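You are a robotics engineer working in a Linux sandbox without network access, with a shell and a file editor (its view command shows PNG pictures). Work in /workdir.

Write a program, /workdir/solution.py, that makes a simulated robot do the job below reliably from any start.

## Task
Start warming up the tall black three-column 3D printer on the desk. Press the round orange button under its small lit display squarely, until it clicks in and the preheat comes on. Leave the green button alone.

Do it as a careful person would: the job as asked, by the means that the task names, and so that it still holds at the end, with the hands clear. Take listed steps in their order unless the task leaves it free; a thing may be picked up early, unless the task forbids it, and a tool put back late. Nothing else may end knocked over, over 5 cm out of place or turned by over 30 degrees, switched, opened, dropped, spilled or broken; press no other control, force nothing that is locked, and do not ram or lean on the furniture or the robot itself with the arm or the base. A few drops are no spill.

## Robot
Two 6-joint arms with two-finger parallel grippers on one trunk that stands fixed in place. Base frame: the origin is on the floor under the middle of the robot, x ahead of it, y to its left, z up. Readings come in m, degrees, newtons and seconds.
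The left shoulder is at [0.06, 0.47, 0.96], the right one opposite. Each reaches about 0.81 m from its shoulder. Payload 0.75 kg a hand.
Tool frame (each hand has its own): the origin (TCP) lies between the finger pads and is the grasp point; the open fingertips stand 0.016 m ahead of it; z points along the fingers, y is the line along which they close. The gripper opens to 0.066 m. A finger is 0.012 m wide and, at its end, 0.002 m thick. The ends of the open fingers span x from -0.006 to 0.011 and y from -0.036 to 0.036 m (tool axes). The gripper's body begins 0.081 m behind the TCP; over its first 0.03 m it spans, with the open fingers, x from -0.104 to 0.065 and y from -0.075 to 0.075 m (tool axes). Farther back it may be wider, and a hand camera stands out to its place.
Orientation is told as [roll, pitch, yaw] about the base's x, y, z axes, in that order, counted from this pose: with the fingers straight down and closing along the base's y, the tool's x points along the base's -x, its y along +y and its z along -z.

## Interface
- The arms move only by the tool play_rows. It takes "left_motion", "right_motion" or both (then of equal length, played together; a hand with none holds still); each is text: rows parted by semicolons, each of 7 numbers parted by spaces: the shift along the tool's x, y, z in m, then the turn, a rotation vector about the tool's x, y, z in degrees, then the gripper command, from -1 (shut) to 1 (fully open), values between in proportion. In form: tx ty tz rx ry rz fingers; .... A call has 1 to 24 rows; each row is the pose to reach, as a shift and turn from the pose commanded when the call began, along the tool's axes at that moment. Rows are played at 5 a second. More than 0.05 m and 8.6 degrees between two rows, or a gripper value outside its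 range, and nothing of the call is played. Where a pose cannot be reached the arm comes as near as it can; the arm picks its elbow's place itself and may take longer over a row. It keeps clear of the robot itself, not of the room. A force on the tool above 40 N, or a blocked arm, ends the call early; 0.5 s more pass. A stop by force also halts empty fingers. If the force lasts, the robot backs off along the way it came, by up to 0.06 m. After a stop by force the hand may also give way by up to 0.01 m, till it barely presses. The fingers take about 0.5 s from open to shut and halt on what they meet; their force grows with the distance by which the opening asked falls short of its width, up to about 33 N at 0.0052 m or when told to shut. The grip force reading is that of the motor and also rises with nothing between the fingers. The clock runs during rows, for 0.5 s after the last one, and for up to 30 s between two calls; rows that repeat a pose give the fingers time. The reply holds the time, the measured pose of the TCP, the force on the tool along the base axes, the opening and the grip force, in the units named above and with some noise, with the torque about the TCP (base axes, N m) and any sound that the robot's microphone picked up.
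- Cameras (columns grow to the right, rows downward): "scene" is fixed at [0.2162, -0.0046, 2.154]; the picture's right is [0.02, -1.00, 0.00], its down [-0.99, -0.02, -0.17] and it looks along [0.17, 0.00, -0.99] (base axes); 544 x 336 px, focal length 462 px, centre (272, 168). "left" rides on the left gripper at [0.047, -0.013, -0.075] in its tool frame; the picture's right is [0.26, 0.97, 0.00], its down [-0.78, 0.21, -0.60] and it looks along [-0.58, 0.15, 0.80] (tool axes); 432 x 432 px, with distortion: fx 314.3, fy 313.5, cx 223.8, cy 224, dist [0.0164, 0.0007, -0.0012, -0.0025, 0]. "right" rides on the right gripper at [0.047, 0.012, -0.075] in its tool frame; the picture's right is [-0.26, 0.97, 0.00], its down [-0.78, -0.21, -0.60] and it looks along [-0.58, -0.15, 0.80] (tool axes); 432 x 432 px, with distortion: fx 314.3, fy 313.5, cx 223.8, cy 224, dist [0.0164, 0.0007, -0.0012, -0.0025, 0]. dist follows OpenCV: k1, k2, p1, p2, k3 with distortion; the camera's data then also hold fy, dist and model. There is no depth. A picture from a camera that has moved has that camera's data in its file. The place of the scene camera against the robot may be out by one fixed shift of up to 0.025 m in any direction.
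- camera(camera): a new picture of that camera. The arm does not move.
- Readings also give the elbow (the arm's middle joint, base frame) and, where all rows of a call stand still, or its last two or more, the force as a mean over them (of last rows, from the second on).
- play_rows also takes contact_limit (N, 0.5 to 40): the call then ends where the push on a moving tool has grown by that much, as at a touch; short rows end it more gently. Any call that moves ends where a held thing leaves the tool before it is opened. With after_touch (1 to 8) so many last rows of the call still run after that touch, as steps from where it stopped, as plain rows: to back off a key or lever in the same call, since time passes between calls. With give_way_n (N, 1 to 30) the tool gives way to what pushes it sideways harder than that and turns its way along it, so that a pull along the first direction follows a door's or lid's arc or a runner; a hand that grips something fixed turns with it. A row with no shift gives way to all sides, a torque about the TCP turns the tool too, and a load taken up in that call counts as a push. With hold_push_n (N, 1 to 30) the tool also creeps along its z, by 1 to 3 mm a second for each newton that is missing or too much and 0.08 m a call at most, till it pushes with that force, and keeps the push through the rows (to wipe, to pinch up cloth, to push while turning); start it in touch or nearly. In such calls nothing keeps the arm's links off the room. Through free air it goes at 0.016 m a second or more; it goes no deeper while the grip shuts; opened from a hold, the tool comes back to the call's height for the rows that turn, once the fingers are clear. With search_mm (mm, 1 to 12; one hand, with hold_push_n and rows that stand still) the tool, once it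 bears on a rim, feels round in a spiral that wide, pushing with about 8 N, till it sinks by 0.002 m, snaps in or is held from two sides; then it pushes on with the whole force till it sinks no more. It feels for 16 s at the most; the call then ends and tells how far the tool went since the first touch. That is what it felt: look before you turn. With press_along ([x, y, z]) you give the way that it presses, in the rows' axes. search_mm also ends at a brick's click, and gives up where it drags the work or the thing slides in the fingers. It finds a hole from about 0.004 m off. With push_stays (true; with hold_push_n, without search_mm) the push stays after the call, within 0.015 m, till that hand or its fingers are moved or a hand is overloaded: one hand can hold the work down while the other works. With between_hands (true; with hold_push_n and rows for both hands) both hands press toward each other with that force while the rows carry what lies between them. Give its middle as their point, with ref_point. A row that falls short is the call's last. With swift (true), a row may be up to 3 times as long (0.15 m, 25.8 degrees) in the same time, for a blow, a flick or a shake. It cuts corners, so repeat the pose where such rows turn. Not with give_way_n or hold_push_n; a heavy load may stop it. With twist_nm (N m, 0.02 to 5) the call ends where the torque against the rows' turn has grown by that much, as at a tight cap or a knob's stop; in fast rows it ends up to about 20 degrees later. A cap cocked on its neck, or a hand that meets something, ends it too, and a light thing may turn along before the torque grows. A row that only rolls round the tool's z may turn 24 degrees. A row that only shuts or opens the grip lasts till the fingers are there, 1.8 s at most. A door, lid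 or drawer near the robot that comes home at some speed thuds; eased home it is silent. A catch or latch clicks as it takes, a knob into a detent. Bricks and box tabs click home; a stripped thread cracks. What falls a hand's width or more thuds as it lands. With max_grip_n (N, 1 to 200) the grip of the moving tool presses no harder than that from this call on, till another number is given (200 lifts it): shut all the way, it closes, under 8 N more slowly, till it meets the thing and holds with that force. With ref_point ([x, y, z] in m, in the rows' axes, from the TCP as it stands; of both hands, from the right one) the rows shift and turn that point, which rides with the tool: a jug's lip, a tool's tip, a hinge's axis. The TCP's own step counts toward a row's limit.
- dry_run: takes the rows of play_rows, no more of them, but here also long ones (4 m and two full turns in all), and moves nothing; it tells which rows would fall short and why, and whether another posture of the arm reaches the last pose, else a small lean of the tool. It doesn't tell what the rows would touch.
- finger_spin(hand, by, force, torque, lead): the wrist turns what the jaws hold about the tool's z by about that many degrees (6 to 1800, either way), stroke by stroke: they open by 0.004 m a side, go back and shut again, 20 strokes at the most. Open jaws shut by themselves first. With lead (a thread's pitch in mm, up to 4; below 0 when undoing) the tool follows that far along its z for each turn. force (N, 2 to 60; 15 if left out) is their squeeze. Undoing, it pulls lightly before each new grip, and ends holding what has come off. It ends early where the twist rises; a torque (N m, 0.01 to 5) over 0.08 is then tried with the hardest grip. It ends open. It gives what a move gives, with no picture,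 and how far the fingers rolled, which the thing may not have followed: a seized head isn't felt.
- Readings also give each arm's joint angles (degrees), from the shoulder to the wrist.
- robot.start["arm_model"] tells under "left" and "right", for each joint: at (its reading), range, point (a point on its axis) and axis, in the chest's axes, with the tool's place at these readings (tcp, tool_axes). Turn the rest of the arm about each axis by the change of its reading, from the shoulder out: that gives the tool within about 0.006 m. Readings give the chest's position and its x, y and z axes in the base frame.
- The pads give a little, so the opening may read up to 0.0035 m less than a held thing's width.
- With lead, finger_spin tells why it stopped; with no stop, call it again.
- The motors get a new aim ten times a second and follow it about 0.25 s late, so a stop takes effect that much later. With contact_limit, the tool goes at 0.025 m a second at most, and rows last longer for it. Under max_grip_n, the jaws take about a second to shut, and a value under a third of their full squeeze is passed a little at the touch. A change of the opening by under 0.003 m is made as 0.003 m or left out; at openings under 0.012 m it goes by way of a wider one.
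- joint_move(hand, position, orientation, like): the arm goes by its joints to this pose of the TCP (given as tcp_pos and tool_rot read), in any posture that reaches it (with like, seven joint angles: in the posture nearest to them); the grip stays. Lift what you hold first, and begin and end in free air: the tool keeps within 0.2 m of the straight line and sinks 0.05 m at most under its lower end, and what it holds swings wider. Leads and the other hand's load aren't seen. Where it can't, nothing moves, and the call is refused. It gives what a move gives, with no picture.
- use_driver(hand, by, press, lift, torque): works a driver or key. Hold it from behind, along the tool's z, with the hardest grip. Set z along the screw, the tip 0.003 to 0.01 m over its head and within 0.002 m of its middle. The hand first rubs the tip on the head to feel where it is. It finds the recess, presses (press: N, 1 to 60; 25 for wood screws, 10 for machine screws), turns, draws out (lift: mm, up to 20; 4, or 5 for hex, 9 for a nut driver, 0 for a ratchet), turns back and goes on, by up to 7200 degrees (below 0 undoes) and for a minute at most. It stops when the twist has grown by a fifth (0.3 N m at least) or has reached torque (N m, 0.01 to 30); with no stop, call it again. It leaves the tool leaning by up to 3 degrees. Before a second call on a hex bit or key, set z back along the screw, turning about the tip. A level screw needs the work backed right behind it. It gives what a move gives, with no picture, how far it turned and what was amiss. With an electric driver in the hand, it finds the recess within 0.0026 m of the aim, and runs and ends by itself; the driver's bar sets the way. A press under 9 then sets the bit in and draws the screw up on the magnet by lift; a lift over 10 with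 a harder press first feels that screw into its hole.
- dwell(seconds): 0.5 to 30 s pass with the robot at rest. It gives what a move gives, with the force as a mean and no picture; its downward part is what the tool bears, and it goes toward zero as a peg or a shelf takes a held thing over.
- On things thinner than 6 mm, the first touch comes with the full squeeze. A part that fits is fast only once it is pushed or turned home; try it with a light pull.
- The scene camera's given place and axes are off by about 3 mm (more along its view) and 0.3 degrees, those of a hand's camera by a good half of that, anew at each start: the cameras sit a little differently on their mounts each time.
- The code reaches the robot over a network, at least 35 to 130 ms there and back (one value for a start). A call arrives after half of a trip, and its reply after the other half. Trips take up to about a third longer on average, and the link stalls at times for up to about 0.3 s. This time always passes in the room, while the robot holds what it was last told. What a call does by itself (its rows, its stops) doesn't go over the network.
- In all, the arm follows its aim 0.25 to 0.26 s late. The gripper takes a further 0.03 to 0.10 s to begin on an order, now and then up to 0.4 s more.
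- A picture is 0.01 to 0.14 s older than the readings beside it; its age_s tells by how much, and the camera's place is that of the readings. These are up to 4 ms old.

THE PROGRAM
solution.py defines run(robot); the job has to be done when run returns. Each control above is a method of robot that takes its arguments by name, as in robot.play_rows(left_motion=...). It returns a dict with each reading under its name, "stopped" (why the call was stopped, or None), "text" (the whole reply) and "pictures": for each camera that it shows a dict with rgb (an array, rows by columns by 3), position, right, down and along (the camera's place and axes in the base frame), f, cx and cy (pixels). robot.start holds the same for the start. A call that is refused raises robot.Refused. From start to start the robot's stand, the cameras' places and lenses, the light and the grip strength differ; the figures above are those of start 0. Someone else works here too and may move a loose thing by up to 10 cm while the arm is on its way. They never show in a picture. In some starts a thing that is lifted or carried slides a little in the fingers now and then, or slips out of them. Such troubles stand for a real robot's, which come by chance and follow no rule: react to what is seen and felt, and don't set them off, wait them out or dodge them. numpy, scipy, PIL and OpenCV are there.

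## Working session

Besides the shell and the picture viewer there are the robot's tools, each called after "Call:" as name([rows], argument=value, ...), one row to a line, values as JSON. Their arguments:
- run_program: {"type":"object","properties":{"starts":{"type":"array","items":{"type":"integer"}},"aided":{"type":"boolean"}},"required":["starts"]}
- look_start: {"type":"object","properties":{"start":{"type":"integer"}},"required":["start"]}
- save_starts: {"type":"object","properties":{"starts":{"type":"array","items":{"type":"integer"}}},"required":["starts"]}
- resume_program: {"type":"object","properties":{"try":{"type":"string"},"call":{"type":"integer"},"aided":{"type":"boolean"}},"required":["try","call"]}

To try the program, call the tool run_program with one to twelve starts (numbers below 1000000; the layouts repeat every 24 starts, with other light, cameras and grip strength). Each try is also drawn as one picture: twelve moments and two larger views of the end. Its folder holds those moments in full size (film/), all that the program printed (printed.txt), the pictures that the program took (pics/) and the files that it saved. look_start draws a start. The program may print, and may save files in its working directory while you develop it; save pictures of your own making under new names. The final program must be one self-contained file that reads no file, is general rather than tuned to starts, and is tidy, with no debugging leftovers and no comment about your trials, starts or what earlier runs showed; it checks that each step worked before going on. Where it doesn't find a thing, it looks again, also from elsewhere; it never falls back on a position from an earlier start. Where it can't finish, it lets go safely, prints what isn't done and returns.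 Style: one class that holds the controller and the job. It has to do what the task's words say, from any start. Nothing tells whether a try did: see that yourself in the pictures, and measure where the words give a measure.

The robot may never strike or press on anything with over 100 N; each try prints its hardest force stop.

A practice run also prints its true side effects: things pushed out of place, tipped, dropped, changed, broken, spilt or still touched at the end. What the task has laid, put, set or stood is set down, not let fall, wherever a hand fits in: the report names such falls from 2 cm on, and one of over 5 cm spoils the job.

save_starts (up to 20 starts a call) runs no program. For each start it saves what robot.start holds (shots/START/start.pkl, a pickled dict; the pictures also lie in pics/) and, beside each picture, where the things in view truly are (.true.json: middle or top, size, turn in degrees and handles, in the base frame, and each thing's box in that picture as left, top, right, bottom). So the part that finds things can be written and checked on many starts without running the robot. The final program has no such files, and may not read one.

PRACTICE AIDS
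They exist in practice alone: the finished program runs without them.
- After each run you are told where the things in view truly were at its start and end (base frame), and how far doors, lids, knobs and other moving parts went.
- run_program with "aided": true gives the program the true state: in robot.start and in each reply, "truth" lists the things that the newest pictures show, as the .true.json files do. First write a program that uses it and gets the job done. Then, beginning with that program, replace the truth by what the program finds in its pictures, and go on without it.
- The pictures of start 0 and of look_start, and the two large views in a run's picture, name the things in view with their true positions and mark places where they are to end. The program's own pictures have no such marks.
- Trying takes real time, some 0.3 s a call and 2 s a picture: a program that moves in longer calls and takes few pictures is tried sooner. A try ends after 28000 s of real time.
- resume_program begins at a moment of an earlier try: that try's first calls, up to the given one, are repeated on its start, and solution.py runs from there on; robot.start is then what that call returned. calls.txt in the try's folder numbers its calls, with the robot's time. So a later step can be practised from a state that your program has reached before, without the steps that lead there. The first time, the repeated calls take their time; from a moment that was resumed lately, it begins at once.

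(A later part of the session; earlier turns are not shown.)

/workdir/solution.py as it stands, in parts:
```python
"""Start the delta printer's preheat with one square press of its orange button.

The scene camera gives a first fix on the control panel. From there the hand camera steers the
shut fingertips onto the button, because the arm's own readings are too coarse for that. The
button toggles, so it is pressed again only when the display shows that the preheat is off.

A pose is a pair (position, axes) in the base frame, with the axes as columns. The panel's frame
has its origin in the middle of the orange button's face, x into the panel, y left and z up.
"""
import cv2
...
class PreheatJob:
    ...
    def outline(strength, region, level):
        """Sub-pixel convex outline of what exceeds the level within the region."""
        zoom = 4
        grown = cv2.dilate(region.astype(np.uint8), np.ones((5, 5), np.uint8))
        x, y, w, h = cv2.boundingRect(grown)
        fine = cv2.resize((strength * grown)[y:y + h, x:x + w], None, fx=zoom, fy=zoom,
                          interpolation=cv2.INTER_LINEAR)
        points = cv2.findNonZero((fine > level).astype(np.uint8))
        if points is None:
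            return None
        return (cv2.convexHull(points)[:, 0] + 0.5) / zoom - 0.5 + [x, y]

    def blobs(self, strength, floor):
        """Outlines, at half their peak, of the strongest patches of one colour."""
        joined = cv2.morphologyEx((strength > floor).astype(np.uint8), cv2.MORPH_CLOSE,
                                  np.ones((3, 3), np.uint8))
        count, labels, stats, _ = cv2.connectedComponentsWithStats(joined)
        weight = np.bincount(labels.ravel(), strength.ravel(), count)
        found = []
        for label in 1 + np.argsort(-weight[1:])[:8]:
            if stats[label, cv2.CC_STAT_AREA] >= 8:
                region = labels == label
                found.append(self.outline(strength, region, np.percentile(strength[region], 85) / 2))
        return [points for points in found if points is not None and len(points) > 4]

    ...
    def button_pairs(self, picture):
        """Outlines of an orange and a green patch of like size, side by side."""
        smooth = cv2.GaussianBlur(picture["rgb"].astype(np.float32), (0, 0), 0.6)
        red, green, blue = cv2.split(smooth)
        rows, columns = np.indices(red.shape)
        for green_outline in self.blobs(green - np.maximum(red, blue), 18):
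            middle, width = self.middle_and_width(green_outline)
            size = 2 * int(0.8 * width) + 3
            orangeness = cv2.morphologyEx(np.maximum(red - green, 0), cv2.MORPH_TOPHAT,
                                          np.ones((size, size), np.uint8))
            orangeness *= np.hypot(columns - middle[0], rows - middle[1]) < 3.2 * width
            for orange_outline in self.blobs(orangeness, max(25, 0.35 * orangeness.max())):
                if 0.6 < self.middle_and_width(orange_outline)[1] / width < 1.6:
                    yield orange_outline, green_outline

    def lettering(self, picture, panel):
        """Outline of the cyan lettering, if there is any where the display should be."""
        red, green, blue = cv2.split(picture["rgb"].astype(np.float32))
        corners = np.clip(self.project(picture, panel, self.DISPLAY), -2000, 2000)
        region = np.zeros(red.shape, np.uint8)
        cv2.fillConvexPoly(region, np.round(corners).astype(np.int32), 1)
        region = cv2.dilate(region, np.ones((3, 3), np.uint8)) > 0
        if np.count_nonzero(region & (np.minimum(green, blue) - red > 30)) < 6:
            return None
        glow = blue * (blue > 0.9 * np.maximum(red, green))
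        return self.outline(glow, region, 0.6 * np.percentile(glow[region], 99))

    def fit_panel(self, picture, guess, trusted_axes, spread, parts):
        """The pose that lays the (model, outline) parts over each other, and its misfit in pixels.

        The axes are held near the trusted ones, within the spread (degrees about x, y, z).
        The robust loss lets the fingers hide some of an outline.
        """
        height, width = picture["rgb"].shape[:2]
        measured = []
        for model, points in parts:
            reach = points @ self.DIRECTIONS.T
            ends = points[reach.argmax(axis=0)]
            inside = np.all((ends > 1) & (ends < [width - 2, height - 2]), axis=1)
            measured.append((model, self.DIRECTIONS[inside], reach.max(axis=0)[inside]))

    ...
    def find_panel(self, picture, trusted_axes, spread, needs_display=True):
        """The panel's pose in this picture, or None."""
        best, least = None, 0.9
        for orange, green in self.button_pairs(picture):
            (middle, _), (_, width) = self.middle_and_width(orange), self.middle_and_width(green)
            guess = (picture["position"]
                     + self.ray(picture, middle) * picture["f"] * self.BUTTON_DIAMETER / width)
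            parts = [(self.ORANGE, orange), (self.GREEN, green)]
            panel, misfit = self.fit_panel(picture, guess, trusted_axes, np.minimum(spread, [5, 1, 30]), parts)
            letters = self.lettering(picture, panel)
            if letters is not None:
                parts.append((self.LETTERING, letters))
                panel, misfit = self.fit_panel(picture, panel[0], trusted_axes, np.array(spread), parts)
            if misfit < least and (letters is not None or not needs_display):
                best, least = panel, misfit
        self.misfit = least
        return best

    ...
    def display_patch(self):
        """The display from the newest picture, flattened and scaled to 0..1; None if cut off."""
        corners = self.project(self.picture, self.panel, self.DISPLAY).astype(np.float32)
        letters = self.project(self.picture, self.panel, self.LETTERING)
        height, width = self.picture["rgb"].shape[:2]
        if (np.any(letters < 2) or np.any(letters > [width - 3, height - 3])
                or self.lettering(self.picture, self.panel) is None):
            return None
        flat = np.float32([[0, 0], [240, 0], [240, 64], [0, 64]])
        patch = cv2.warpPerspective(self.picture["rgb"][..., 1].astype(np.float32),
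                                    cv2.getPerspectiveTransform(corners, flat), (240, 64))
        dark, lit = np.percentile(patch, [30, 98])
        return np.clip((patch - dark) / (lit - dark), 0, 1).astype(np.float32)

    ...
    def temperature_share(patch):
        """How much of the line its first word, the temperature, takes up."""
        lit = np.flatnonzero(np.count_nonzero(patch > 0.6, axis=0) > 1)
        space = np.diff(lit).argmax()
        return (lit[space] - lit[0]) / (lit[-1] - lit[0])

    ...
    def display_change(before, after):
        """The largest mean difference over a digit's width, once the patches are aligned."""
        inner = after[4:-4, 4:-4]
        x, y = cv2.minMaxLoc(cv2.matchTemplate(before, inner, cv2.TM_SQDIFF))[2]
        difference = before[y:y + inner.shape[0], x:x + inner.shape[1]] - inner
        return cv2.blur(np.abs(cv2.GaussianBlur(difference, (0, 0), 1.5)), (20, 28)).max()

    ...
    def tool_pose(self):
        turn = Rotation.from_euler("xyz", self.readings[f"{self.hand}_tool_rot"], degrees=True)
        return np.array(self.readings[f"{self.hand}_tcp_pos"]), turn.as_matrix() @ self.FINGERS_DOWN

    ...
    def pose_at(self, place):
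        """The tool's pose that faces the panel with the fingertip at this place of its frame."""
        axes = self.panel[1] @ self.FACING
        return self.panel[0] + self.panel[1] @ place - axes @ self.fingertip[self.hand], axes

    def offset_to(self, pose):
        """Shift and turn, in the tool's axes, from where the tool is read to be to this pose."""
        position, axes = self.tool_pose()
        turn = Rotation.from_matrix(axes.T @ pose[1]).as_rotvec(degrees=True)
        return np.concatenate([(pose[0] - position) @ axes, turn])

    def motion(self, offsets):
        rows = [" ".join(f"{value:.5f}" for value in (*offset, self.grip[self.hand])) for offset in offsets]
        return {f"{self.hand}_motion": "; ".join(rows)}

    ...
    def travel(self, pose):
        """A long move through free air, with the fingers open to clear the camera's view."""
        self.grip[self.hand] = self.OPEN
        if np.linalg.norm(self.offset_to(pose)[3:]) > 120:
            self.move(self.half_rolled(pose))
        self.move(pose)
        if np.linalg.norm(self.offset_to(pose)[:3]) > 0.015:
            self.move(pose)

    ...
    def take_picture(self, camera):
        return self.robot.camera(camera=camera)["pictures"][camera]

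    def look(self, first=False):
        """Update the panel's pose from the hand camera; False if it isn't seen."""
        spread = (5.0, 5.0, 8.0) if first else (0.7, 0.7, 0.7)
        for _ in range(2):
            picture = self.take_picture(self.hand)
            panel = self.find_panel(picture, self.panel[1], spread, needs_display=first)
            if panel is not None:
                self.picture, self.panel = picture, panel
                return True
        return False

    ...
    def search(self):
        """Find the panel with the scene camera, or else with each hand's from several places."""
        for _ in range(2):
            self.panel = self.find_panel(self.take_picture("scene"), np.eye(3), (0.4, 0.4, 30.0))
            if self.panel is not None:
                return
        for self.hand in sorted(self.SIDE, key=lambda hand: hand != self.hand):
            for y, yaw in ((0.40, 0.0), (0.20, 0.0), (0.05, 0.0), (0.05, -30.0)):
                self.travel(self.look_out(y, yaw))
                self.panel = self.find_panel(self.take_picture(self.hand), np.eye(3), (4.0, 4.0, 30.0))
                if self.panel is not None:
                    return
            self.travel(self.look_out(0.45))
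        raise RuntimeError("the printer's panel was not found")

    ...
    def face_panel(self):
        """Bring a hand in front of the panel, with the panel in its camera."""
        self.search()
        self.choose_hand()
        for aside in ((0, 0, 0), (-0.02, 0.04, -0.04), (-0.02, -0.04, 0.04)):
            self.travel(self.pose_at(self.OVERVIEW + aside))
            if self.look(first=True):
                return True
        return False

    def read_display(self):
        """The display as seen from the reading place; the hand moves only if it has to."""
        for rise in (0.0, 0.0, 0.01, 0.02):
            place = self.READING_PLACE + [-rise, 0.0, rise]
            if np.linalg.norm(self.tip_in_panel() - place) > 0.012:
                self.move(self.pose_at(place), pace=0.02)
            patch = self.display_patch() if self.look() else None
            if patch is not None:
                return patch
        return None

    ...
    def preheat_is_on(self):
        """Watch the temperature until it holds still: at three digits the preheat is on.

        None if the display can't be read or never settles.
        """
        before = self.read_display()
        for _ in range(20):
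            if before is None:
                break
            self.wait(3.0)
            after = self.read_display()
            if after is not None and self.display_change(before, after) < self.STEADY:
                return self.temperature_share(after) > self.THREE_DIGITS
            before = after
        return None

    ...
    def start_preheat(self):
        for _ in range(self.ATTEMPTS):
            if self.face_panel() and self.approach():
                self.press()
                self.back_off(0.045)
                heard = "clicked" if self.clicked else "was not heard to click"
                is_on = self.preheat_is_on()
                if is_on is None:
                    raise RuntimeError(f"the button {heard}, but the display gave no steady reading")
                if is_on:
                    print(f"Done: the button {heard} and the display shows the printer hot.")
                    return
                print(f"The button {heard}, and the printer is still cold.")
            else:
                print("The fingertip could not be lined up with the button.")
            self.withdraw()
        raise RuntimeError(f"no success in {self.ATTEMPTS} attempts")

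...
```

```bash
cd /workdir && cp main.py main_old2.py && cat > main.py <<'EOF'
"""Start the delta printer's preheat with one square press of its orange button.

The scene camera gives a first fix on the control panel. From there the hand camera steers the
fingertips, because the arm's own readings are too coarse for that. The button toggles, so it is
pressed again only when the display shows that the printer stays cold.

A pose is a pair (position, axes) in the base frame, with the axes as columns. The panel's frame
has its origin in the middle of the orange button's face, x into the panel, y left and z up.
"""
import cv2
import numpy as np
from scipy.optimize import least_squares
from scipy.spatial.transform import Rotation


class PreheatJob:
    # The control panel, in its own frame (m).
    BUTTON_DIAMETER = 0.018
    GREEN_MIDDLE = np.array([0.0, -0.036, 0.0])
    ORANGE = np.array([[x, radius * np.cos(angle), radius * np.sin(angle)]
                       for x, radius in ((0.0, 0.0072), (0.0018, 0.009), (0.0055, 0.009))
                       for angle in np.linspace(0, 2 * np.pi, 48, endpoint=False)])
    GREEN = ORANGE + GREEN_MIDDLE
    LETTERING = np.array([[0.0078, y, z] for y, z in (
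        (0.0082, 0.0368), (0.0082, 0.0421), (0.0071, 0.0432), (-0.0441, 0.0432),
        (-0.0419, 0.0368))])
    DISPLAY = np.array([[0.0078, y, z] for y, z in (
        (0.012, 0.048), (-0.048, 0.048), (-0.048, 0.032), (0.012, 0.032))])
    THREE_DIGITS = 0.35  # from 100 degrees on, the temperature takes up more of the line than this
    STEADY = 0.08  # two views of the same reading differ by less than this

    # The hand, in the tool's frame (m).
    SIDE = {"left": 1.0, "right": -1.0}
    FULL_OPENING = 0.066
    FINGERTIP = np.array([0.003, 0.0, 0.016])  # the middle of the shut fingers' end
    TO_TOP_EDGE = np.array([0.006, 0.0, 0.0])
    FINGERS_DOWN = np.diag([-1.0, 1.0, -1.0])
    FACING = np.array([[0.0, 0.0, 1.0], [0.0, -1.0, 0.0], [1.0, 0.0, 0.0]])  # camera on top

    # Places of the fingertip in the panel's frame, and what is left to go after each step (m).
    OVERVIEW = np.array([-0.16, 0.0, 0.06])
    READING_PLACE = np.array([-0.075, 0.0, 0.015])
    POISED = np.array([-0.007, 0.0, 0.0])
    PRESSED = np.array([0.005, 0.0, 0.0])  # the button's travel and the arm's give
    SIGHTING_GAP = 0.018
    FAR_STEPS = (0.118, 0.088, 0.061)
    NEAR_STEPS = (0.038, 0.021, 0.009, 0.0)
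    ATTEMPTS = 5

    # Outlines are compared by how far they reach in these picture directions.
    DIRECTIONS = np.array([[np.cos(angle), np.sin(angle)]
                           for angle in np.linspace(0, 2 * np.pi, 24, endpoint=False)])

    def __init__(self, robot):
        self.robot = robot
        self.readings = robot.start
        self.hand = "left"
        self.opening = self.FULL_OPENING
        self.fingertip = self.FINGERTIP
        self.veer = np.zeros(3)  # how far the hand strays from its readings for each metre ahead
        self.panel = None
        self.picture = None

    # ---------------------------------------------------------------- finding the panel

    @staticmethod
    def lens(picture):
        matrix = np.array([[picture["f"], 0.0, picture["cx"]],
                           [0.0, picture.get("fy", picture["f"]), picture["cy"]],
                           [0.0, 0.0, 1.0]])
        return matrix, np.array(picture.get("dist", np.zeros(5)), float)

    @staticmethod
    def camera_axes(picture):
        return np.column_stack([picture["right"], picture["down"], picture["along"]])

    def project(self, picture, pose, points):
        """Pixels of points that are given in the frame of this pose."""
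        seen = (pose[0] + points @ pose[1].T - picture["position"]) @ self.camera_axes(picture)
        return cv2.projectPoints(seen, np.zeros(3), np.zeros(3), *self.lens(picture))[0][:, 0]

    def ray(self, picture, pixel):
        x, y = cv2.undistortPoints(np.array([[pixel]], float), *self.lens(picture))[0, 0]
        return self.camera_axes(picture) @ [x, y, 1.0]

    @staticmethod
    def outline(strength, region, level):
        """Sub-pixel convex outline of what exceeds the level within the region."""
        zoom = 4
        grown = cv2.dilate(region.astype(np.uint8), np.ones((5, 5), np.uint8))
        x, y, w, h = cv2.boundingRect(grown)
        fine = cv2.resize((strength * grown)[y:y + h, x:x + w], None, fx=zoom, fy=zoom,
                          interpolation=cv2.INTER_LINEAR)
        points = cv2.findNonZero((fine > level).astype(np.uint8))
        if points is None:
            return None
        return (cv2.convexHull(points)[:, 0] + 0.5) / zoom - 0.5 + [x, y]

    def blobs(self, strength, floor):
        """Outlines, at half their peak, of the strongest patches of one colour."""
        joined = cv2.morphologyEx((strength > floor).astype(np.uint8), cv2.MORPH_CLOSE,
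                                  np.ones((3, 3), np.uint8))
        count, labels, stats, _ = cv2.connectedComponentsWithStats(joined)
        weight = np.bincount(labels.ravel(), strength.ravel(), count)
        found = []
        for label in 1 + np.argsort(-weight[1:])[:8]:
            if stats[label, cv2.CC_STAT_AREA] >= 8:
                region = labels == label
                peak = np.percentile(strength[region], 85)
                found.append(self.outline(strength, region, peak / 2))
        return [points for points in found if points is not None and len(points) > 4]

    @staticmethod
    def middle_and_width(points):
        middle, radius = cv2.minEnclosingCircle(points.astype(np.float32))
        return np.array(middle), 2 * radius

    def button_pairs(self, picture):
        """Outlines of an orange and a green patch of like size, side by side."""
        smooth = cv2.GaussianBlur(picture["rgb"].astype(np.float32), (0, 0), 0.6)
        red, green, blue = cv2.split(smooth)
        rows, columns = np.indices(red.shape)
        for green_outline in self.blobs(green - np.maximum(red, blue), 18):
            middle, width = self.middle_and_width(green_outline)
            size = 2 * int(0.8 * width) + 3
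            orangeness = cv2.morphologyEx(np.maximum(red - green, 0), cv2.MORPH_TOPHAT,
                                          np.ones((size, size), np.uint8))
            orangeness *= np.hypot(columns - middle[0], rows - middle[1]) < 3.2 * width
            for orange_outline in self.blobs(orangeness, max(25, 0.35 * orangeness.max())):
                if 0.6 < self.middle_and_width(orange_outline)[1] / width < 1.6:
                    yield orange_outline, green_outline

    def lettering(self, picture, panel):
        """Outline of the cyan lettering, if there is any where the display should be."""
        red, green, blue = cv2.split(picture["rgb"].astype(np.float32))
        corners = np.clip(self.project(picture, panel, self.DISPLAY), -2000, 2000)
        region = np.zeros(red.shape, np.uint8)
        cv2.fillConvexPoly(region, np.round(corners).astype(np.int32), 1)
        region = cv2.dilate(region, np.ones((3, 3), np.uint8)) > 0
        if np.count_nonzero(region & (np.minimum(green, blue) - red > 30)) < 6:
            return None
        glow = blue * (blue > 0.9 * np.maximum(red, green))
        return self.outline(glow, region, 0.6 * np.percentile(glow[region], 99))

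    def fit_panel(self, picture, guess, trusted_axes, spread, parts):
        """The pose that lays the (model, outline) parts over each other, and its misfit in pixels.

        The axes are held near the trusted ones, within the spread (degrees about x, y, z).
        The robust loss lets the fingers hide some of an outline.
        """
        height, width = picture["rgb"].shape[:2]
        measured = []
        for model, points in parts:
            reach = points @ self.DIRECTIONS.T
            ends = points[reach.argmax(axis=0)]
            inside = np.all((ends > 1) & (ends < [width - 2, height - 2]), axis=1)
            measured.append((model, self.DIRECTIONS[inside], reach.max(axis=0)[inside]))

        def pose(x):
            turn = Rotation.from_rotvec(x[3:6], degrees=True).as_matrix()
            return guess + x[:3] / 1000, turn @ trusted_axes

        def misfit(x):
            panel = pose(x)
            return np.concatenate([
                (self.project(picture, panel, model) @ directions.T).max(axis=0) + blur - reach
                for (model, directions, reach), blur in zip(measured, (x[6], x[6], x[7]))])

        def residuals(x, scale):
            error = misfit(x)
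            robust = np.sign(error) * scale * np.sqrt(np.log1p((error / scale) ** 2))
            return np.concatenate([robust / 0.4, x[3:6] / spread, x[6:] / 0.4])

        x = np.zeros(8)  # shift (mm), turn (degrees), blur of the buttons and the lettering (px)
        for scale in (3.0, 1.0, 0.4):
            x = least_squares(residuals, x, args=(scale,), max_nfev=40).x
        return pose(x), np.median(np.abs(misfit(x)))

    def find_panel(self, picture, trusted_axes, spread, needs_display=True):
        """The panel's pose in this picture, or None."""
        best, least = None, 0.9
        for orange, green in self.button_pairs(picture):
            (middle, _), (_, width) = self.middle_and_width(orange), self.middle_and_width(green)
            distance = picture["f"] * self.BUTTON_DIAMETER / width
            guess = picture["position"] + self.ray(picture, middle) * distance
            parts = [(self.ORANGE, orange), (self.GREEN, green)]
            panel, misfit = self.fit_panel(picture, guess, trusted_axes,
                                           np.minimum(spread, [5, 1, 30]), parts)
            letters = self.lettering(picture, panel)
            if letters is not None:
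                parts.append((self.LETTERING, letters))
                panel, misfit = self.fit_panel(picture, panel[0], trusted_axes, spread, parts)
            if misfit < least and (letters is not None or not needs_display):
                best, least = panel, misfit
        return best

    def take_picture(self, camera):
        return self.robot.camera(camera=camera)["pictures"][camera]

    def look(self, first=False):
        """Update the panel's pose from the hand camera; False if it isn't seen."""
        spread = (5.0, 5.0, 8.0) if first else (0.7, 0.7, 0.7)
        for _ in range(2):
            picture = self.take_picture(self.hand)
            panel = self.find_panel(picture, self.panel[1], spread, needs_display=first)
            if panel is not None:
                self.picture, self.panel = picture, panel
                return True
        return False

    # ---------------------------------------------------------------- finding the fingertips

    def camera_in_tool(self):
        position, axes = self.tool_pose()
        return (self.picture["position"] - position) @ axes

    def finger_corner(self, button_middle, channel, inward):
        """The top inner corner of a finger that shows dark against a button, or None.

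        It is given where it appears in the plane of the fingers' ends. The channel is the
        button's colour, and inward is the way along the tool's y in which the finger shuts.
        """
        tool = self.tool_pose()
        span = np.arange(-0.012, 0.012, 0.0001)
        offsets = np.stack(np.meshgrid(span, inward * span, [0.0], indexing="ij"), -1)[:, :, 0]
        grid = self.FINGERTIP + self.TO_TOP_EDGE - [0.0, inward * self.opening / 2, 0.0] + offsets
        pixels = self.project(self.picture, tool, grid.reshape(-1, 3)).astype(np.float32)
        shade = cv2.GaussianBlur(self.picture["rgb"][..., channel].astype(np.float32), (0, 0), 0.6)
        shade = cv2.remap(shade, pixels.reshape(len(span), -1, 2), None, cv2.INTER_LINEAR)

        eye = (self.picture["position"] - self.panel[0]) @ self.panel[1]
        rays = (grid - self.camera_in_tool()) @ tool[1].T @ self.panel[1]
        off_middle = np.linalg.norm(eye - rays * eye[0] / rays[..., :1] - button_middle, axis=-1)
        on_button = off_middle < 0.42 * self.BUTTON_DIAMETER
        if not on_button.any():
            return None
        dark = np.percentile(shade[on_button], 2)
        lit = shade[on_button & (shade > 2 * dark + 10)]
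        if len(lit) < 0.1 * np.count_nonzero(on_button):
            return None

        finger = on_button & (shade < (dark + np.median(lit)) / 2)
        rows = np.flatnonzero(np.count_nonzero(finger, axis=1) > 5)[-30:]
        if len(rows) < 30:
            return None
        columns = [np.flatnonzero(finger[row])[-1] for row in rows]
        if off_middle[rows, columns].max() > 0.39 * self.BUTTON_DIAMETER:
            return None
        return grid[rows[-1], int(np.median(columns[:20]))]

    def measure_fingertip(self):
        """Place the fingertip against the camera; the fingers' seen spacing gives its depth."""
        corners = (self.finger_corner(np.zeros(3), 0, 1.0),
                   self.finger_corner(self.GREEN_MIDDLE, 1, -1.0))
        if any(corner is None for corner in corners):
            return False
        camera = self.camera_in_tool()
        scale = self.readings[f"{self.hand}_finger_gap"] / (corners[1][1] - corners[0][1])
        fingertip = camera + scale * (np.mean(corners, axis=0) - camera) - self.TO_TOP_EDGE
        if np.linalg.norm(fingertip - self.FINGERTIP) > 0.012:
            return False
        self.fingertip = fingertip
        return True

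    # ---------------------------------------------------------------- reading the display

    def display_patch(self):
        """The display from the newest picture, flattened and scaled to 0..1; None if cut off."""
        corners = self.project(self.picture, self.panel, self.DISPLAY).astype(np.float32)
        letters = self.project(self.picture, self.panel, self.LETTERING)
        height, width = self.picture["rgb"].shape[:2]
        if (np.any(letters < 2) or np.any(letters > [width - 3, height - 3])
                or self.lettering(self.picture, self.panel) is None):
            return None
        flat = np.float32([[0, 0], [240, 0], [240, 64], [0, 64]])
        patch = cv2.warpPerspective(self.picture["rgb"][..., 1].astype(np.float32),
                                    cv2.getPerspectiveTransform(corners, flat), (240, 64))
        dark, lit = np.percentile(patch, [30, 98])
        return np.clip((patch - dark) / (lit - dark), 0, 1).astype(np.float32)

    @staticmethod
    def temperature_share(patch):
        """How much of the line its first word, the temperature, takes up."""
        lit = np.flatnonzero(np.count_nonzero(patch > 0.6, axis=0) > 1)
        space = np.diff(lit).argmax()
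        return (lit[space] - lit[0]) / (lit[-1] - lit[0])

    @staticmethod
    def display_change(before, after):
        """The largest mean difference over a digit's width, once the patches are aligned."""
        inner = after[4:-4, 4:-4]
        x, y = cv2.minMaxLoc(cv2.matchTemplate(before, inner, cv2.TM_SQDIFF))[2]
        difference = before[y:y + inner.shape[0], x:x + inner.shape[1]] - inner
        return cv2.blur(np.abs(cv2.GaussianBlur(difference, (0, 0), 1.5)), (20, 28)).max()

    # ---------------------------------------------------------------- moving

    def tool_pose(self):
        turn = Rotation.from_euler("xyz", self.readings[f"{self.hand}_tool_rot"], degrees=True)
        return np.array(self.readings[f"{self.hand}_tcp_pos"]), turn.as_matrix() @ self.FINGERS_DOWN

    def tip_in_panel(self):
        position, axes = self.tool_pose()
        return (position + axes @ self.fingertip - self.panel[0]) @ self.panel[1]

    def pose_at(self, place):
        """The tool's pose that faces the panel with the fingertip at this place of its frame."""
        axes = self.panel[1] @ self.FACING
        return self.panel[0] + self.panel[1] @ place - axes @ self.fingertip, axes

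    def offset_to(self, pose):
        """Shift and turn, in the tool's axes, from where the tool is read to be to this pose."""
        position, axes = self.tool_pose()
        turn = Rotation.from_matrix(axes.T @ pose[1]).as_rotvec(degrees=True)
        return np.concatenate([(pose[0] - position) @ axes, turn])

    def play(self, offset, pace):
        """Shift and turn by at most the pace (m) a row, and settle; False if the arm is stopped."""
        count = int(max(np.linalg.norm(offset[:3]) / pace, np.linalg.norm(offset[3:]) / 7)) + 1
        fingers = 2 * self.opening / self.FULL_OPENING - 1
        rows = [" ".join(f"{value:.5f}" for value in (*offset * min(row / count, 1), fingers))
                for row in range(1, count + 2)]
        self.readings = self.robot.play_rows(**{f"{self.hand}_motion": "; ".join(rows[:24])})
        return not self.readings["stopped"]

    def move(self, pose, pace=0.02):
        return self.play(self.offset_to(pose), pace)

    def travel(self, pose):
        """A long move through free air, with the fingers open to clear the camera's view."""
        self.opening = self.FULL_OPENING
        waypoints = [pose]
        if np.linalg.norm(self.offset_to(pose)[3:]) > 120:
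            # Roll over by way of the side on which the wrist has room.
            roll = Rotation.from_euler("z", -90 * self.SIDE[self.hand], degrees=True).as_matrix()
            waypoints.insert(0, (pose[0], pose[1] @ roll))
        if not all(self.move(waypoint, pace=0.035) for waypoint in waypoints):
            return False
        left = self.offset_to(pose)
        return (np.linalg.norm(left[:3]) < 0.015 and np.linalg.norm(left[3:]) < 8
                or self.move(pose, pace=0.035))

    def shift(self, step):
        """A short move along the panel's axes, without turning."""
        shift = self.panel[1] @ (step - self.veer * step[0]) @ self.tool_pose()[1]
        return self.play(np.concatenate([shift, np.zeros(3)]), pace=0.016)

    def back_off(self, gap):
        """Draw the hand briskly back along its fingers, if it is nearer to the panel than this."""
        if self.panel is not None and self.tool_pose()[1][:, 2] @ self.panel[1][:, 0] > 0.9:
            distance = min(gap + self.tip_in_panel()[0], 0.2)
            if distance > 0.01:
                self.play(np.array([0.0, 0.0, -distance, 0.0, 0.0, 0.0]), pace=0.02)

    def creep_to(self, place):
        """One step ahead and a look; False if the step would have to go too far aside."""
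        step = place - self.tip_in_panel()
        if not (np.linalg.norm(step[1:]) < 0.7 * step[0] < 0.03 and self.shift(step)):
            return False
        expected = self.tip_in_panel()
        if not self.look():
            return False
        self.veer = np.clip((self.tip_in_panel() - expected) / step[0], -0.15, 0.15) * [0, 1, 1]
        return True

    def approach(self, goal, opening):
        """Steer the fingertip to a place in front of the panel, with a look after every step.

        Friction makes the hand sag or climb whenever a joint reverses. So the way only leads
        ahead, slanting down and away from the shoulder, and its last step is square to the panel.
        """
        def on_the_way(distance):
            aside = 0.2 * max(distance - self.NEAR_STEPS[-2], 0.0)
            return goal + [-distance, aside * self.SIDE[self.hand], aside]

        self.opening, self.veer = self.FULL_OPENING, np.zeros(3)
        for distance in self.FAR_STEPS:
            if not (self.move(self.pose_at(on_the_way(distance))) and self.look()):
                return False
        self.opening = opening
        if not all(self.creep_to(on_the_way(distance)) for distance in self.NEAR_STEPS):
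            return False
        lean = np.linalg.norm(self.offset_to(self.pose_at(goal))[3:5])
        return np.linalg.norm(self.tip_in_panel() - goal) < 0.0035 and lean < 6

    # ---------------------------------------------------------------- the job

    def look_out(self, y, yaw=0.0):
        """A pose close in front of the robot that faces the room, y and yaw toward its own side."""
        side = self.SIDE[self.hand]
        turn = Rotation.from_euler("z", side * yaw, degrees=True).as_matrix()
        return np.array([0.26, side * y, 1.20]), turn @ self.FACING

    def change_hands(self):
        """Put the hand in use out of the way and go on with the other."""
        if self.SIDE[self.hand] * self.tool_pose()[0][1] < 0.35:
            self.travel(self.look_out(0.45))
        self.hand = "right" if self.hand == "left" else "left"
        self.fingertip = self.FINGERTIP

    def search(self):
        """Find the panel with the scene camera, or else with each hand's from several places."""
        for _ in range(2):
            self.panel = self.find_panel(self.take_picture("scene"), np.eye(3), (0.4, 0.4, 30.0))
            if self.panel is not None:
                return True
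        for _ in self.SIDE:
            for y, yaw in ((0.40, 0.0), (0.20, 0.0), (0.05, 0.0), (0.05, -30.0)):
                if not self.travel(self.look_out(y, yaw)):
                    break
                self.panel = self.find_panel(self.take_picture(self.hand), np.eye(3), (4, 4, 30))
                if self.panel is not None:
                    return True
            self.change_hands()
        return False

    def face_panel(self):
        """Bring a hand in front of the panel, with the panel in its camera."""
        if not self.search():
            return False
        if self.SIDE[self.hand] * self.panel[0][1] < -0.04:
            self.change_hands()
        for aside in ((0, 0, 0), (-0.02, 0.04, -0.04), (-0.02, -0.04, 0.04)):
            if not self.travel(self.pose_at(self.OVERVIEW + aside)):
                return False
            if self.look(first=True):
                return True
        return False

    def sight_fingertips(self):
        """Hold the half-open fingers in front of the two buttons, to see where they truly are."""
        sight_line = self.FINGERTIP + self.TO_TOP_EDGE - self.camera_in_tool()
        beyond = self.SIGHTING_GAP / sight_line[2]
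        goal = self.GREEN_MIDDLE / 2 - self.FACING @ (self.TO_TOP_EDGE + beyond * sight_line)
        opening = np.linalg.norm(self.GREEN_MIDDLE) / (1 + beyond)
        for rise in (0.0015, -0.003, 0.006):
            measured = self.approach(goal + [0.0, 0.0, rise], opening) and self.measure_fingertip()
            self.back_off(-self.OVERVIEW[0])
            if measured:
                return True
        return False

    def line_up(self):
        """Poise the shut fingertips before the button; return what went wrong, if anything."""
        if not self.face_panel():
            return "no hand camera could be brought to face the printer's panel"
        if self.fingertip is self.FINGERTIP and not self.sight_fingertips():
            print("The fingertips were not seen against the buttons; using their given place.")
        if not self.approach(self.POISED, opening=0.0):
            return "the fingertips could not be lined up with the button"
        return None

    def press(self):
        """One brisk stroke, deeper only if there is no click, and off again; True if it clicked.

        Lingering part of the way in could switch the preheat twice.
        """
        step = self.PRESSED - self.tip_in_panel()
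        for _ in range(3):
            free = self.shift(step)
            clicked = "click" in str(self.readings.get("heard"))
            if clicked or not free:
                break
            step = np.array([0.004, 0.0, 0.0])
        self.back_off(0.05)
        return clicked

    def read_display(self):
        """The display as seen from the reading place; the hand moves only if it has to."""
        for rise in (0.0, 0.0, 0.01, 0.02):
            place = self.READING_PLACE + [-rise, 0.0, rise]
            if np.linalg.norm(self.tip_in_panel() - place) > 0.012:
                self.move(self.pose_at(place))
            patch = self.display_patch() if self.look() else None
            if patch is not None:
                return patch
        return None

    def preheat_is_on(self):
        """Watch the temperature until it holds still: at three digits the preheat is on.

        None if the display can't be read or never settles.
        """
        self.opening = self.FULL_OPENING
        before = self.read_display()
        for _ in range(20):
            if before is None:
                break
            self.readings = self.robot.dwell(seconds=3.0)
            after = self.read_display()
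            if after is not None and self.display_change(before, after) < self.STEADY:
                return self.temperature_share(after) > self.THREE_DIGITS
            before = after
        return None

    def start_preheat(self):
        """Do the job, and tell how it ended."""
        for _ in range(self.ATTEMPTS):
            problem = self.line_up()
            if problem is None:
                press = "the button " + ("clicked" if self.press() else "was not heard to click")
                is_on = self.preheat_is_on()
                if is_on is None:
                    return f"Not known to be done: {press}, but the display gave no steady reading."
                if is_on:
                    return f"Done: {press}, and the display shows the printer hot."
                problem = f"{press}, but the printer stayed cold"
            print(f"This attempt failed: {problem}.")
            self.back_off(-self.OVERVIEW[0])
        return f"Not done, the preheat is not on: {problem}."

    def run(self):
        try:
            outcome = self.start_preheat()
        except self.robot.Refused as refusal:
            outcome = f"Not done, the preheat is not known to be on: {refusal}"
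        self.back_off(-self.OVERVIEW[0])
        print(outcome)


def run(robot):
    PreheatJob(robot).run()
EOF
cat > dbg.py <<'EOF'

# ---- debug wrapper (practice only)
np.set_printoptions(precision=1,suppress=True,linewidth=200)
LOG=open('log.txt','w')
def P(*a): print(*a,file=LOG,flush=True)
class Dbg(PreheatJob):
    patches=[]
    def play(self,*a,**k):
        ok=super().play(*a,**k);r=self.readings
        now=[round(t['now']*1e3,1) for t in r.get('truth',[]) if 'delta' in t['name'] and 'button' in t['name']]
        P(' t',r['time_s'],'tip',None if self.panel is None else self.tip_in_panel()*1e3,'F',r[self.hand+'_wrist_force'],'|F| %.0f'%np.linalg.norm(r[self.hand+'_wrist_force']),now,(r['stopped'] or '')[:70],r.get('heard',''),'SHORT' if 'out of reach' in r['text'] else '')
        return ok
    def look(self,first=False):
        ok=super().look(first)
        P('   look',ok,'tip',self.tip_in_panel()*1e3,'panel',self.panel[0]*1e3,Rotation.from_matrix(self.panel[1]).as_rotvec(degrees=True),'lean',self.offset_to(self.pose_at(np.zeros(3)))[3:])
        return ok
    def measure_fingertip(self):
        ok=super().measure_fingertip();P('SIGHT',ok,(self.fingertip-self.FINGERTIP)*1e3);return ok
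    def approach(self,*a,**k):
        ok=super().approach(*a,**k);P('APPROACH',ok,self.tip_in_panel()*1e3,self.veer*100);return ok
    def press(self,*a):
        P('PRESS');return super().press(*a)
    def read_display(self):
        p=super().read_display()
        if p is not None:
            P('   display share %.3f'%self.temperature_share(p),'change %.3f'%self.display_change(self.patches[-1],p) if self.patches else '')
            self.patches.append(p);cv2.imwrite('display.png',(np.vstack(self.patches)*255).astype(np.uint8))
        return p
def run(robot):
    Dbg(robot).run()
EOF
cat > t_tip2.py <<'EOF'
import pickle,numpy as np,cv2,sys,time
import main
np.set_printoptions(precision=1,suppress=True)
class Rb: start={}
for s in range(8):
    log,c=pickle.load(open(f'runs/012_start{s}/log.pkl','rb'))
    r,p,pan=log[0]
    J=main.PreheatJob(Rb());J.readings=r;J.panel=pan;J.picture=p;J.opening=.028
    t=time.time();ok=J.measure_fingertip()
    print(s,ok,(J.fingertip-J.FINGERTIP)*1e3,np.array(c)*1e3,round(time.time()-t,2))
EOF
python3 t_tip2.py; cat main.py dbg.py > solution.py; awk 'length>100' main.py
```

```text
0 True [-2.2  0.6  1. ] [] 0.06
1 True [ 1.8  1.  -1. ] [1.] 0.05
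2 False [0. 0. 0.] [-2.7] 0.05
3 True [-3.5  0.9  2.3] [-1.9] 0.05
4 True [ 0.4  0.1 -1. ] [] 0.05
5 True [ 0.6  0.7 -0.6] [1.] 0.05
6 True [-1.9 -1.4 -2.2] [2.2] 0.05
7 True [ 1.8  0.7 -3.1] [2.7] 0.05
```

Call:
run_program(starts=[2,3,6,7,9,10,11,12], aided=true)

```text
start 2: the program ran to its end; ended at 54 s after 48 calls; force stops 0; side effects: none; picture: runs/017_start2/film.png
truly, at the start (base frame, m): delta printer preheat button middle [0.481, -0.002, 1.132], slid to -0.0 (shut 0.0, open 0.003); bed printer print head middle [0.572, -0.602, 0.957], slid to 0.0 (shut 0.0, open 0.22); bed printer gantry middle [0.604, -0.685, 0.965], slid to 0.0 (shut 0.0, open 0.1); portable monitor middle [0.443, -0.274, 0.817], turned -119.0 degrees; bed printer left levelling wheel middle [0.432, -0.64, 0.774], turned to 120.0 degrees (shut 0.0, open 240.0); bed printer power switch middle [0.448, -0.545, 0.742], turned to -24.0 degrees (shut -24.0, open 24.0)
truly, at the end (base frame, m): delta printer preheat button middle [0.481, -0.002, 1.132], slid to -0.0 (shut 0.0, open 0.003); delta printer print button middle [0.481, -0.038, 1.132], slid to -0.0 (shut 0.0, open 0.003); delta printer middle [0.659, 0.11, 1.166], turned -180.0 degrees; delta printer print head middle [0.626, 0.118, 1.236], slid to 0.0001 (shut 0.0, open 0.297); bed printer print head middle [0.572, -0.602, 0.957], slid to 0.0 (shut 0.0, open 0.22); bed printer gantry middle [0.604, -0.685, 0.965], slid to 0.0 (shut 0.0, open 0.1); portable monitor middle [0.443, -0.274, 0.817], turned -119.0 degrees; bed printer left levelling wheel middle [0.432, -0.64, 0.774], turned to 120.0 degrees (shut 0.0, open 240.0); bed printer power switch middle [0.448, -0.545, 0.742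], turned to -24.0 degrees (shut -24.0, open 24.0)
truly, parts that move: delta printer preheat button slides from 0 (shut) to 3 (open) mm: -0 at the start, -0 to 3 on the way, -0 at the end; bed printer print head slides from 0 (shut) to 220 (open) mm: 0 at the start, 0 to 0 on the way, 0 at the end; bed printer gantry slides from 0 (shut) to 100 (open) mm: 0 at the start, 0 to 0 on the way, 0 at the end; bed printer left levelling wheel turns from 0 (shut) to 240 (open) degrees: 120 at the start, 120 to 120 on the way, 120 at the end; bed printer power switch turns from -24 (shut) to 24 (open) degrees: -24 at the start, -24 to -24 on the way, -24 at the end; delta printer print button slides from 0 (shut) to 3 (open) mm: -0 at the start, -0 to -0 on the way, -0 at the end; delta printer print head slides from 0 (shut) to 297 (open) mm: 0.1 at the start, 0.1 to 0.1 on the way, 0.1 at the end; delta printer power switch turns from -24 (shut) to 24 (open) degrees: 24 at the start, 24 to 24 on the way, 24 at the end
Done: the button clicked, and the display shows the printer hot.

start 3: the program ran to its end; ended at 54 s after 48 calls; force stops 0; side effects: none; picture: runs/017_start3/film.png
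truly, at the start (base frame, m): delta printer preheat button middle [0.531, -0.002, 1.132], slid to -0.0 (shut 0.0, open 0.003); bed printer print head middle [0.622, -0.602, 0.957], slid to 0.0 (shut 0.0, open 0.22); portable monitor middle [0.493, -0.274, 0.817], turned -119.0 degrees
truly, at the end (base frame, m): delta printer preheat button middle [0.531, -0.002, 1.132], slid to -0.0 (shut 0.0, open 0.003); delta printer print button middle [0.531, -0.038, 1.132], slid to -0.0 (shut 0.0, open 0.003); delta printer middle [0.709, 0.11, 1.166], turned -180.0 degrees; delta printer print head middle [0.676, 0.118, 1.236], slid to 0.0001 (shut 0.0, open 0.297); bed printer print head middle [0.622, -0.602, 0.957], slid to 0.0 (shut 0.0, open 0.22); portable monitor middle [0.493, -0.274, 0.817], turned -119.0 degrees
truly, parts that move: delta printer preheat button slides from 0 (shut) to 3 (open) mm: -0 at the start, -0 to 3 on the way, -0 at the end; bed printer print head slides from 0 (shut) to 220 (open) mm: 0 at the start, 0 to 0 on the way, 0 at the end; delta printer print button slides from 0 (shut) to 3 (open) mm: -0 at the start, -0 to -0 on the way, -0 at the end; delta printer print head slides from 0 (shut) to 297 (open) mm: 0.1 at the start, 0.1 to 0.1 on the way, 0.1 at the end; delta printer power switch turns from -24 (shut) to 24 (open) degrees: 24 at the start, 24 to 24 on the way, 24 at the end
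Done: the button clicked, and the display shows the printer hot.

start 6: the program ran to its end; ended at 52 s after 47 calls; force stops 0; side effects: none; picture: runs/017_start6/film.png
truly, at the start (base frame, m): delta printer preheat button middle [0.531, -0.002, 1.132], slid to -0.0 (shut 0.0, open 0.003); bed printer print head middle [0.622, -0.602, 0.957], slid to 0.0 (shut 0.0, open 0.22); portable monitor middle [0.493, -0.274, 0.817], turned -119.0 degrees
truly, at the end (base frame, m): delta printer preheat button middle [0.531, -0.002, 1.132], slid to -0.0 (shut 0.0, open 0.003); delta printer print button middle [0.531, -0.038, 1.132], slid to -0.0 (shut 0.0, open 0.003); delta printer middle [0.709, 0.11, 1.166], turned -180.0 degrees; delta printer print head middle [0.676, 0.118, 1.236], slid to 0.0002 (shut 0.0, open 0.297); bed printer print head middle [0.622, -0.602, 0.957], slid to 0.0 (shut 0.0, open 0.22); portable monitor middle [0.493, -0.274, 0.817], turned -119.0 degrees
truly, parts that move: delta printer preheat button slides from 0 (shut) to 3 (open) mm: -0 at the start, -0 to 3 on the way, -0 at the end; bed printer print head slides from 0 (shut) to 220 (open) mm: 0 at the start, 0 to 0 on the way, 0 at the end; delta printer print button slides from 0 (shut) to 3 (open) mm: -0 at the start, -0 to -0 on the way, -0 at the end; delta printer print head slides from 0 (shut) to 297 (open) mm: 0.1 at the start, 0.1 to 0.2 on the way, 0.2 at the end; delta printer power switch turns from -24 (shut) to 24 (open) degrees: 24 at the start, 24 to 24 on the way, 24 at the end
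Done: the button clicked, and the display shows the printer hot.

start 7: the program ran to its end; ended at 56 s after 48 calls; force stops 0; side effects: none; picture: runs/017_start7/film.png
truly, at the start (base frame, m): delta printer preheat button middle [0.481, 0.048, 1.132], slid to -0.0 (shut 0.0, open 0.003); bed printer print head middle [0.572, -0.552, 0.957], slid to 0.0 (shut 0.0, open 0.22); bed printer gantry middle [0.604, -0.635, 0.965], slid to 0.0 (shut 0.0, open 0.1); bed printer left levelling wheel middle [0.432, -0.59, 0.774], turned to 120.0 degrees (shut 0.0, open 240.0); bed printer power switch middle [0.448, -0.495, 0.742], turned to -24.0 degrees (shut -24.0, open 24.0); portable monitor middle [0.443, -0.224, 0.817], turned -119.0 degrees; delta printer middle [0.659, 0.16, 1.166], turned -180.0 degrees
truly, at the end (base frame, m): delta printer preheat button middle [0.481, 0.048, 1.132], slid to -0.0 (shut 0.0, open 0.003); delta printer print button middle [0.481, 0.012, 1.132], slid to -0.0 (shut 0.0, open 0.003); delta printer middle [0.659, 0.16, 1.166], turned -180.0 degrees; bed printer print head middle [0.572, -0.552, 0.957], slid to 0.0 (shut 0.0, open 0.22); delta printer print head middle [0.626, 0.168, 1.236], slid to 0.0001 (shut 0.0, open 0.297); bed printer gantry middle [0.604, -0.635, 0.965], slid to 0.0 (shut 0.0, open 0.1); bed printer left levelling wheel middle [0.432, -0.59, 0.774], turned to 120.0 degrees (shut 0.0, open 240.0); bed printer power switch middle [0.448, -0.495, 0.742], turned to -24.0 degrees (shut -24.0, open 24.0); portable monitor middle [0.443, -0.224, 0.817], turned -119.0 degrees
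truly, parts that move: delta printer preheat button slides from 0 (shut) to 3 (open) mm: -0 at the start, -0 to 3 on the way, -0 at the end; bed printer print head slides from 0 (shut) to 220 (open) mm: 0 at the start, 0 to 0 on the way, 0 at the end; bed printer gantry slides from 0 (shut) to 100 (open) mm: 0 at the start, 0 to 0 on the way, 0 at the end; bed printer left levelling wheel turns from 0 (shut) to 240 (open) degrees: 120 at the start, 120 to 120 on the way, 120 at the end; bed printer power switch turns from -24 (shut) to 24 (open) degrees: -24 at the start, -24 to -24 on the way, -24 at the end; delta printer print button slides from 0 (shut) to 3 (open) mm: -0 at the start, -0 to -0 on the way, -0 at the end; delta printer print head slides from 0 (shut) to 297 (open) mm: 0.1 at the start, 0.1 to 0.1 on the way, 0.1 at the end; delta printer power switch turns from -24 (shut) to 24 (open) degrees: 24 at the start, 24 to 24 on the way, 24 at the end
Done: the button clicked, and the display shows the printer hot.

start 9: the program ran to its end; ended at 55 s after 48 calls; force stops 0; side effects: none; picture: runs/017_start9/film.png
truly, at the start (base frame, m): delta printer preheat button middle [0.531, -0.002, 1.132], slid to -0.0 (shut 0.0, open 0.003); bed printer print head middle [0.622, -0.602, 0.957], slid to 0.0 (shut 0.0, open 0.22); portable monitor middle [0.493, -0.274, 0.817], turned -119.0 degrees
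truly, at the end (base frame, m): delta printer preheat button middle [0.531, -0.002, 1.132], slid to -0.0 (shut 0.0, open 0.003); delta printer print button middle [0.531, -0.038, 1.132], slid to -0.0 (shut 0.0, open 0.003); delta printer middle [0.709, 0.11, 1.166], turned -180.0 degrees; delta printer print head middle [0.676, 0.118, 1.236], slid to 0.0001 (shut 0.0, open 0.297); bed printer print head middle [0.622, -0.602, 0.957], slid to 0.0 (shut 0.0, open 0.22); portable monitor middle [0.493, -0.274, 0.817], turned -119.0 degrees
truly, parts that move: delta printer preheat button slides from 0 (shut) to 3 (open) mm: -0 at the start, -0 to 3 on the way, -0 at the end; bed printer print head slides from 0 (shut) to 220 (open) mm: 0 at the start, 0 to 0 on the way, 0 at the end; delta printer print button slides from 0 (shut) to 3 (open) mm: -0 at the start, -0 to -0 on the way, -0 at the end; delta printer print head slides from 0 (shut) to 297 (open) mm: 0.1 at the start, 0.1 to 0.1 on the way, 0.1 at the end; delta printer power switch turns from -24 (shut) to 24 (open) degrees: 24 at the start, 24 to 24 on the way, 24 at the end
Done: the button clicked, and the display shows the printer hot.

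start 10: the program ran to its end; ended at 56 s after 48 calls; force stops 0; side effects: none; picture: runs/017_start10/film.png
truly, at the start (base frame, m): delta printer preheat button middle [0.481, 0.048, 1.132], slid to -0.0 (shut 0.0, open 0.003); bed printer print head middle [0.572, -0.552, 0.957], slid to 0.0 (shut 0.0, open 0.22); bed printer gantry middle [0.604, -0.635, 0.965], slid to 0.0 (shut 0.0, open 0.1); bed printer left levelling wheel middle [0.432, -0.59, 0.774], turned to 120.0 degrees (shut 0.0, open 240.0); bed printer power switch middle [0.448, -0.495, 0.742], turned to -24.0 degrees (shut -24.0, open 24.0); delta printer middle [0.659, 0.16, 1.166], turned -180.0 degrees
truly, at the end (base frame, m): delta printer preheat button middle [0.481, 0.048, 1.132], slid to -0.0 (shut 0.0, open 0.003); delta printer print button middle [0.481, 0.012, 1.132], slid to -0.0 (shut 0.0, open 0.003); delta printer middle [0.659, 0.16, 1.166], turned -180.0 degrees; bed printer print head middle [0.572, -0.552, 0.957], slid to 0.0 (shut 0.0, open 0.22); delta printer print head middle [0.626, 0.168, 1.236], slid to 0.0001 (shut 0.0, open 0.297); bed printer gantry middle [0.604, -0.635, 0.965], slid to 0.0 (shut 0.0, open 0.1); bed printer left levelling wheel middle [0.432, -0.59, 0.774], turned to 120.0 degrees (shut 0.0, open 240.0); bed printer power switch middle [0.448, -0.495, 0.742], turned to -24.0 degrees (shut -24.0, open 24.0)
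truly, parts that move: delta printer preheat button slides from 0 (shut) to 3 (open) mm: -0 at the start, -0 to 3 on the way, -0 at the end; bed printer print head slides from 0 (shut) to 220 (open) mm: 0 at the start, 0 to 0 on the way, 0 at the end; bed printer gantry slides from 0 (shut) to 100 (open) mm: 0 at the start, 0 to 0 on the way, 0 at the end; bed printer left levelling wheel turns from 0 (shut) to 240 (open) degrees: 120 at the start, 120 to 120 on the way, 120 at the end; bed printer power switch turns from -24 (shut) to 24 (open) degrees: -24 at the start, -24 to -24 on the way, -24 at the end; delta printer print button slides from 0 (shut) to 3 (open) mm: -0 at the start, -0 to -0 on the way, -0 at the end; delta printer print head slides from 0 (shut) to 297 (open) mm: 0.1 at the start, 0.1 to 0.1 on the way, 0.1 at the end; delta printer power switch turns from -24 (shut) to 24 (open) degrees: 24 at the start, 24 to 24 on the way, 24 at the end
Done: the button clicked, and the display shows the printer hot.

start 11: the program ran to its end; ended at 70 s after 70 calls; force stops 0; side effects: none; picture: runs/017_start11/film.png
truly, at the start (base frame, m): delta printer preheat button middle [0.481, -0.002, 1.132], slid to -0.0 (shut 0.0, open 0.003); bed printer print head middle [0.572, -0.602, 0.957], slid to 0.0 (shut 0.0, open 0.22); bed printer gantry middle [0.604, -0.685, 0.965], slid to 0.0 (shut 0.0, open 0.1); portable monitor middle [0.443, -0.274, 0.817], turned -119.0 degrees; bed printer left levelling wheel middle [0.432, -0.64, 0.774], turned to 120.0 degrees (shut 0.0, open 240.0); bed printer power switch middle [0.448, -0.545, 0.742], turned to -24.0 degrees (shut -24.0, open 24.0)
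truly, at the end (base frame, m): delta printer preheat button middle [0.481, -0.002, 1.132], slid to -0.0 (shut 0.0, open 0.003); delta printer print button middle [0.481, -0.038, 1.132], slid to -0.0 (shut 0.0, open 0.003); delta printer middle [0.659, 0.11, 1.166], turned -180.0 degrees; delta printer print head middle [0.626, 0.118, 1.236], slid to 0.0001 (shut 0.0, open 0.297); bed printer print head middle [0.572, -0.602, 0.957], slid to 0.0 (shut 0.0, open 0.22); bed printer gantry middle [0.604, -0.685, 0.965], slid to 0.0 (shut 0.0, open 0.1); portable monitor middle [0.443, -0.274, 0.817], turned -119.0 degrees; bed printer left levelling wheel middle [0.432, -0.64, 0.774], turned to 120.0 degrees (shut 0.0, open 240.0); bed printer power switch middle [0.448, -0.545, 0.742], turned to -24.0 degrees (shut -24.0, open 24.0)
truly, parts that move: delta printer preheat button slides from 0 (shut) to 3 (open) mm: -0 at the start, -0 to 3 on the way, -0 at the end; bed printer print head slides from 0 (shut) to 220 (open) mm: 0 at the start, 0 to 0 on the way, 0 at the end; bed printer gantry slides from 0 (shut) to 100 (open) mm: 0 at the start, 0 to 0 on the way, 0 at the end; bed printer left levelling wheel turns from 0 (shut) to 240 (open) degrees: 120 at the start, 120 to 120 on the way, 120 at the end; bed printer power switch turns from -24 (shut) to 24 (open) degrees: -24 at the start, -24 to -24 on the way, -24 at the end; delta printer print button slides from 0 (shut) to 3 (open) mm: -0 at the start, -0 to -0 on the way, -0 at the end; delta printer print head slides from 0 (shut) to 297 (open) mm: 0.1 at the start, 0.1 to 0.1 on the way, 0.1 at the end; delta printer power switch turns from -24 (shut) to 24 (open) degrees: 24 at the start, 24 to 24 on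 the way, 24 at the end
Done: the button clicked, and the display shows the printer hot.

start 12: the program ran to its end; ended at 54 s after 48 calls; force stops 0; side effects: none; picture: runs/017_start12/film.png
truly, at the start (base frame, m): delta printer preheat button middle [0.531, -0.002, 1.132], slid to -0.0 (shut 0.0, open 0.003); bed printer print head middle [0.622, -0.602, 0.957], slid to 0.0 (shut 0.0, open 0.22); portable monitor middle [0.493, -0.274, 0.817], turned -119.0 degrees
truly, at the end (base frame, m): delta printer preheat button middle [0.531, -0.002, 1.132], slid to -0.0 (shut 0.0, open 0.003); delta printer print button middle [0.531, -0.038, 1.132], slid to -0.0 (shut 0.0, open 0.003); delta printer middle [0.709, 0.11, 1.166], turned -180.0 degrees; delta printer print head middle [0.676, 0.118, 1.236], slid to 0.0001 (shut 0.0, open 0.297); bed printer print head middle [0.622, -0.602, 0.957], slid to 0.0 (shut 0.0, open 0.22); portable monitor middle [0.493, -0.274, 0.817], turned -119.0 degrees
truly, parts that move: delta printer preheat button slides from 0 (shut) to 3 (open) mm: -0 at the start, -0 to 3 on the way, -0 at the end; bed printer print head slides from 0 (shut) to 220 (open) mm: 0 at the start, 0 to 0 on the way, 0 at the end; delta printer print button slides from 0 (shut) to 3 (open) mm: -0 at the start, -0 to -0 on the way, -0 at the end; delta printer print head slides from 0 (shut) to 297 (open) mm: 0.1 at the start, 0.1 to 0.1 on the way, 0.1 at the end; delta printer power switch turns from -24 (shut) to 24 (open) degrees: 24 at the start, 24 to 24 on the way, 24 at the end
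Done: the button clicked, and the display shows the printer hot.
```

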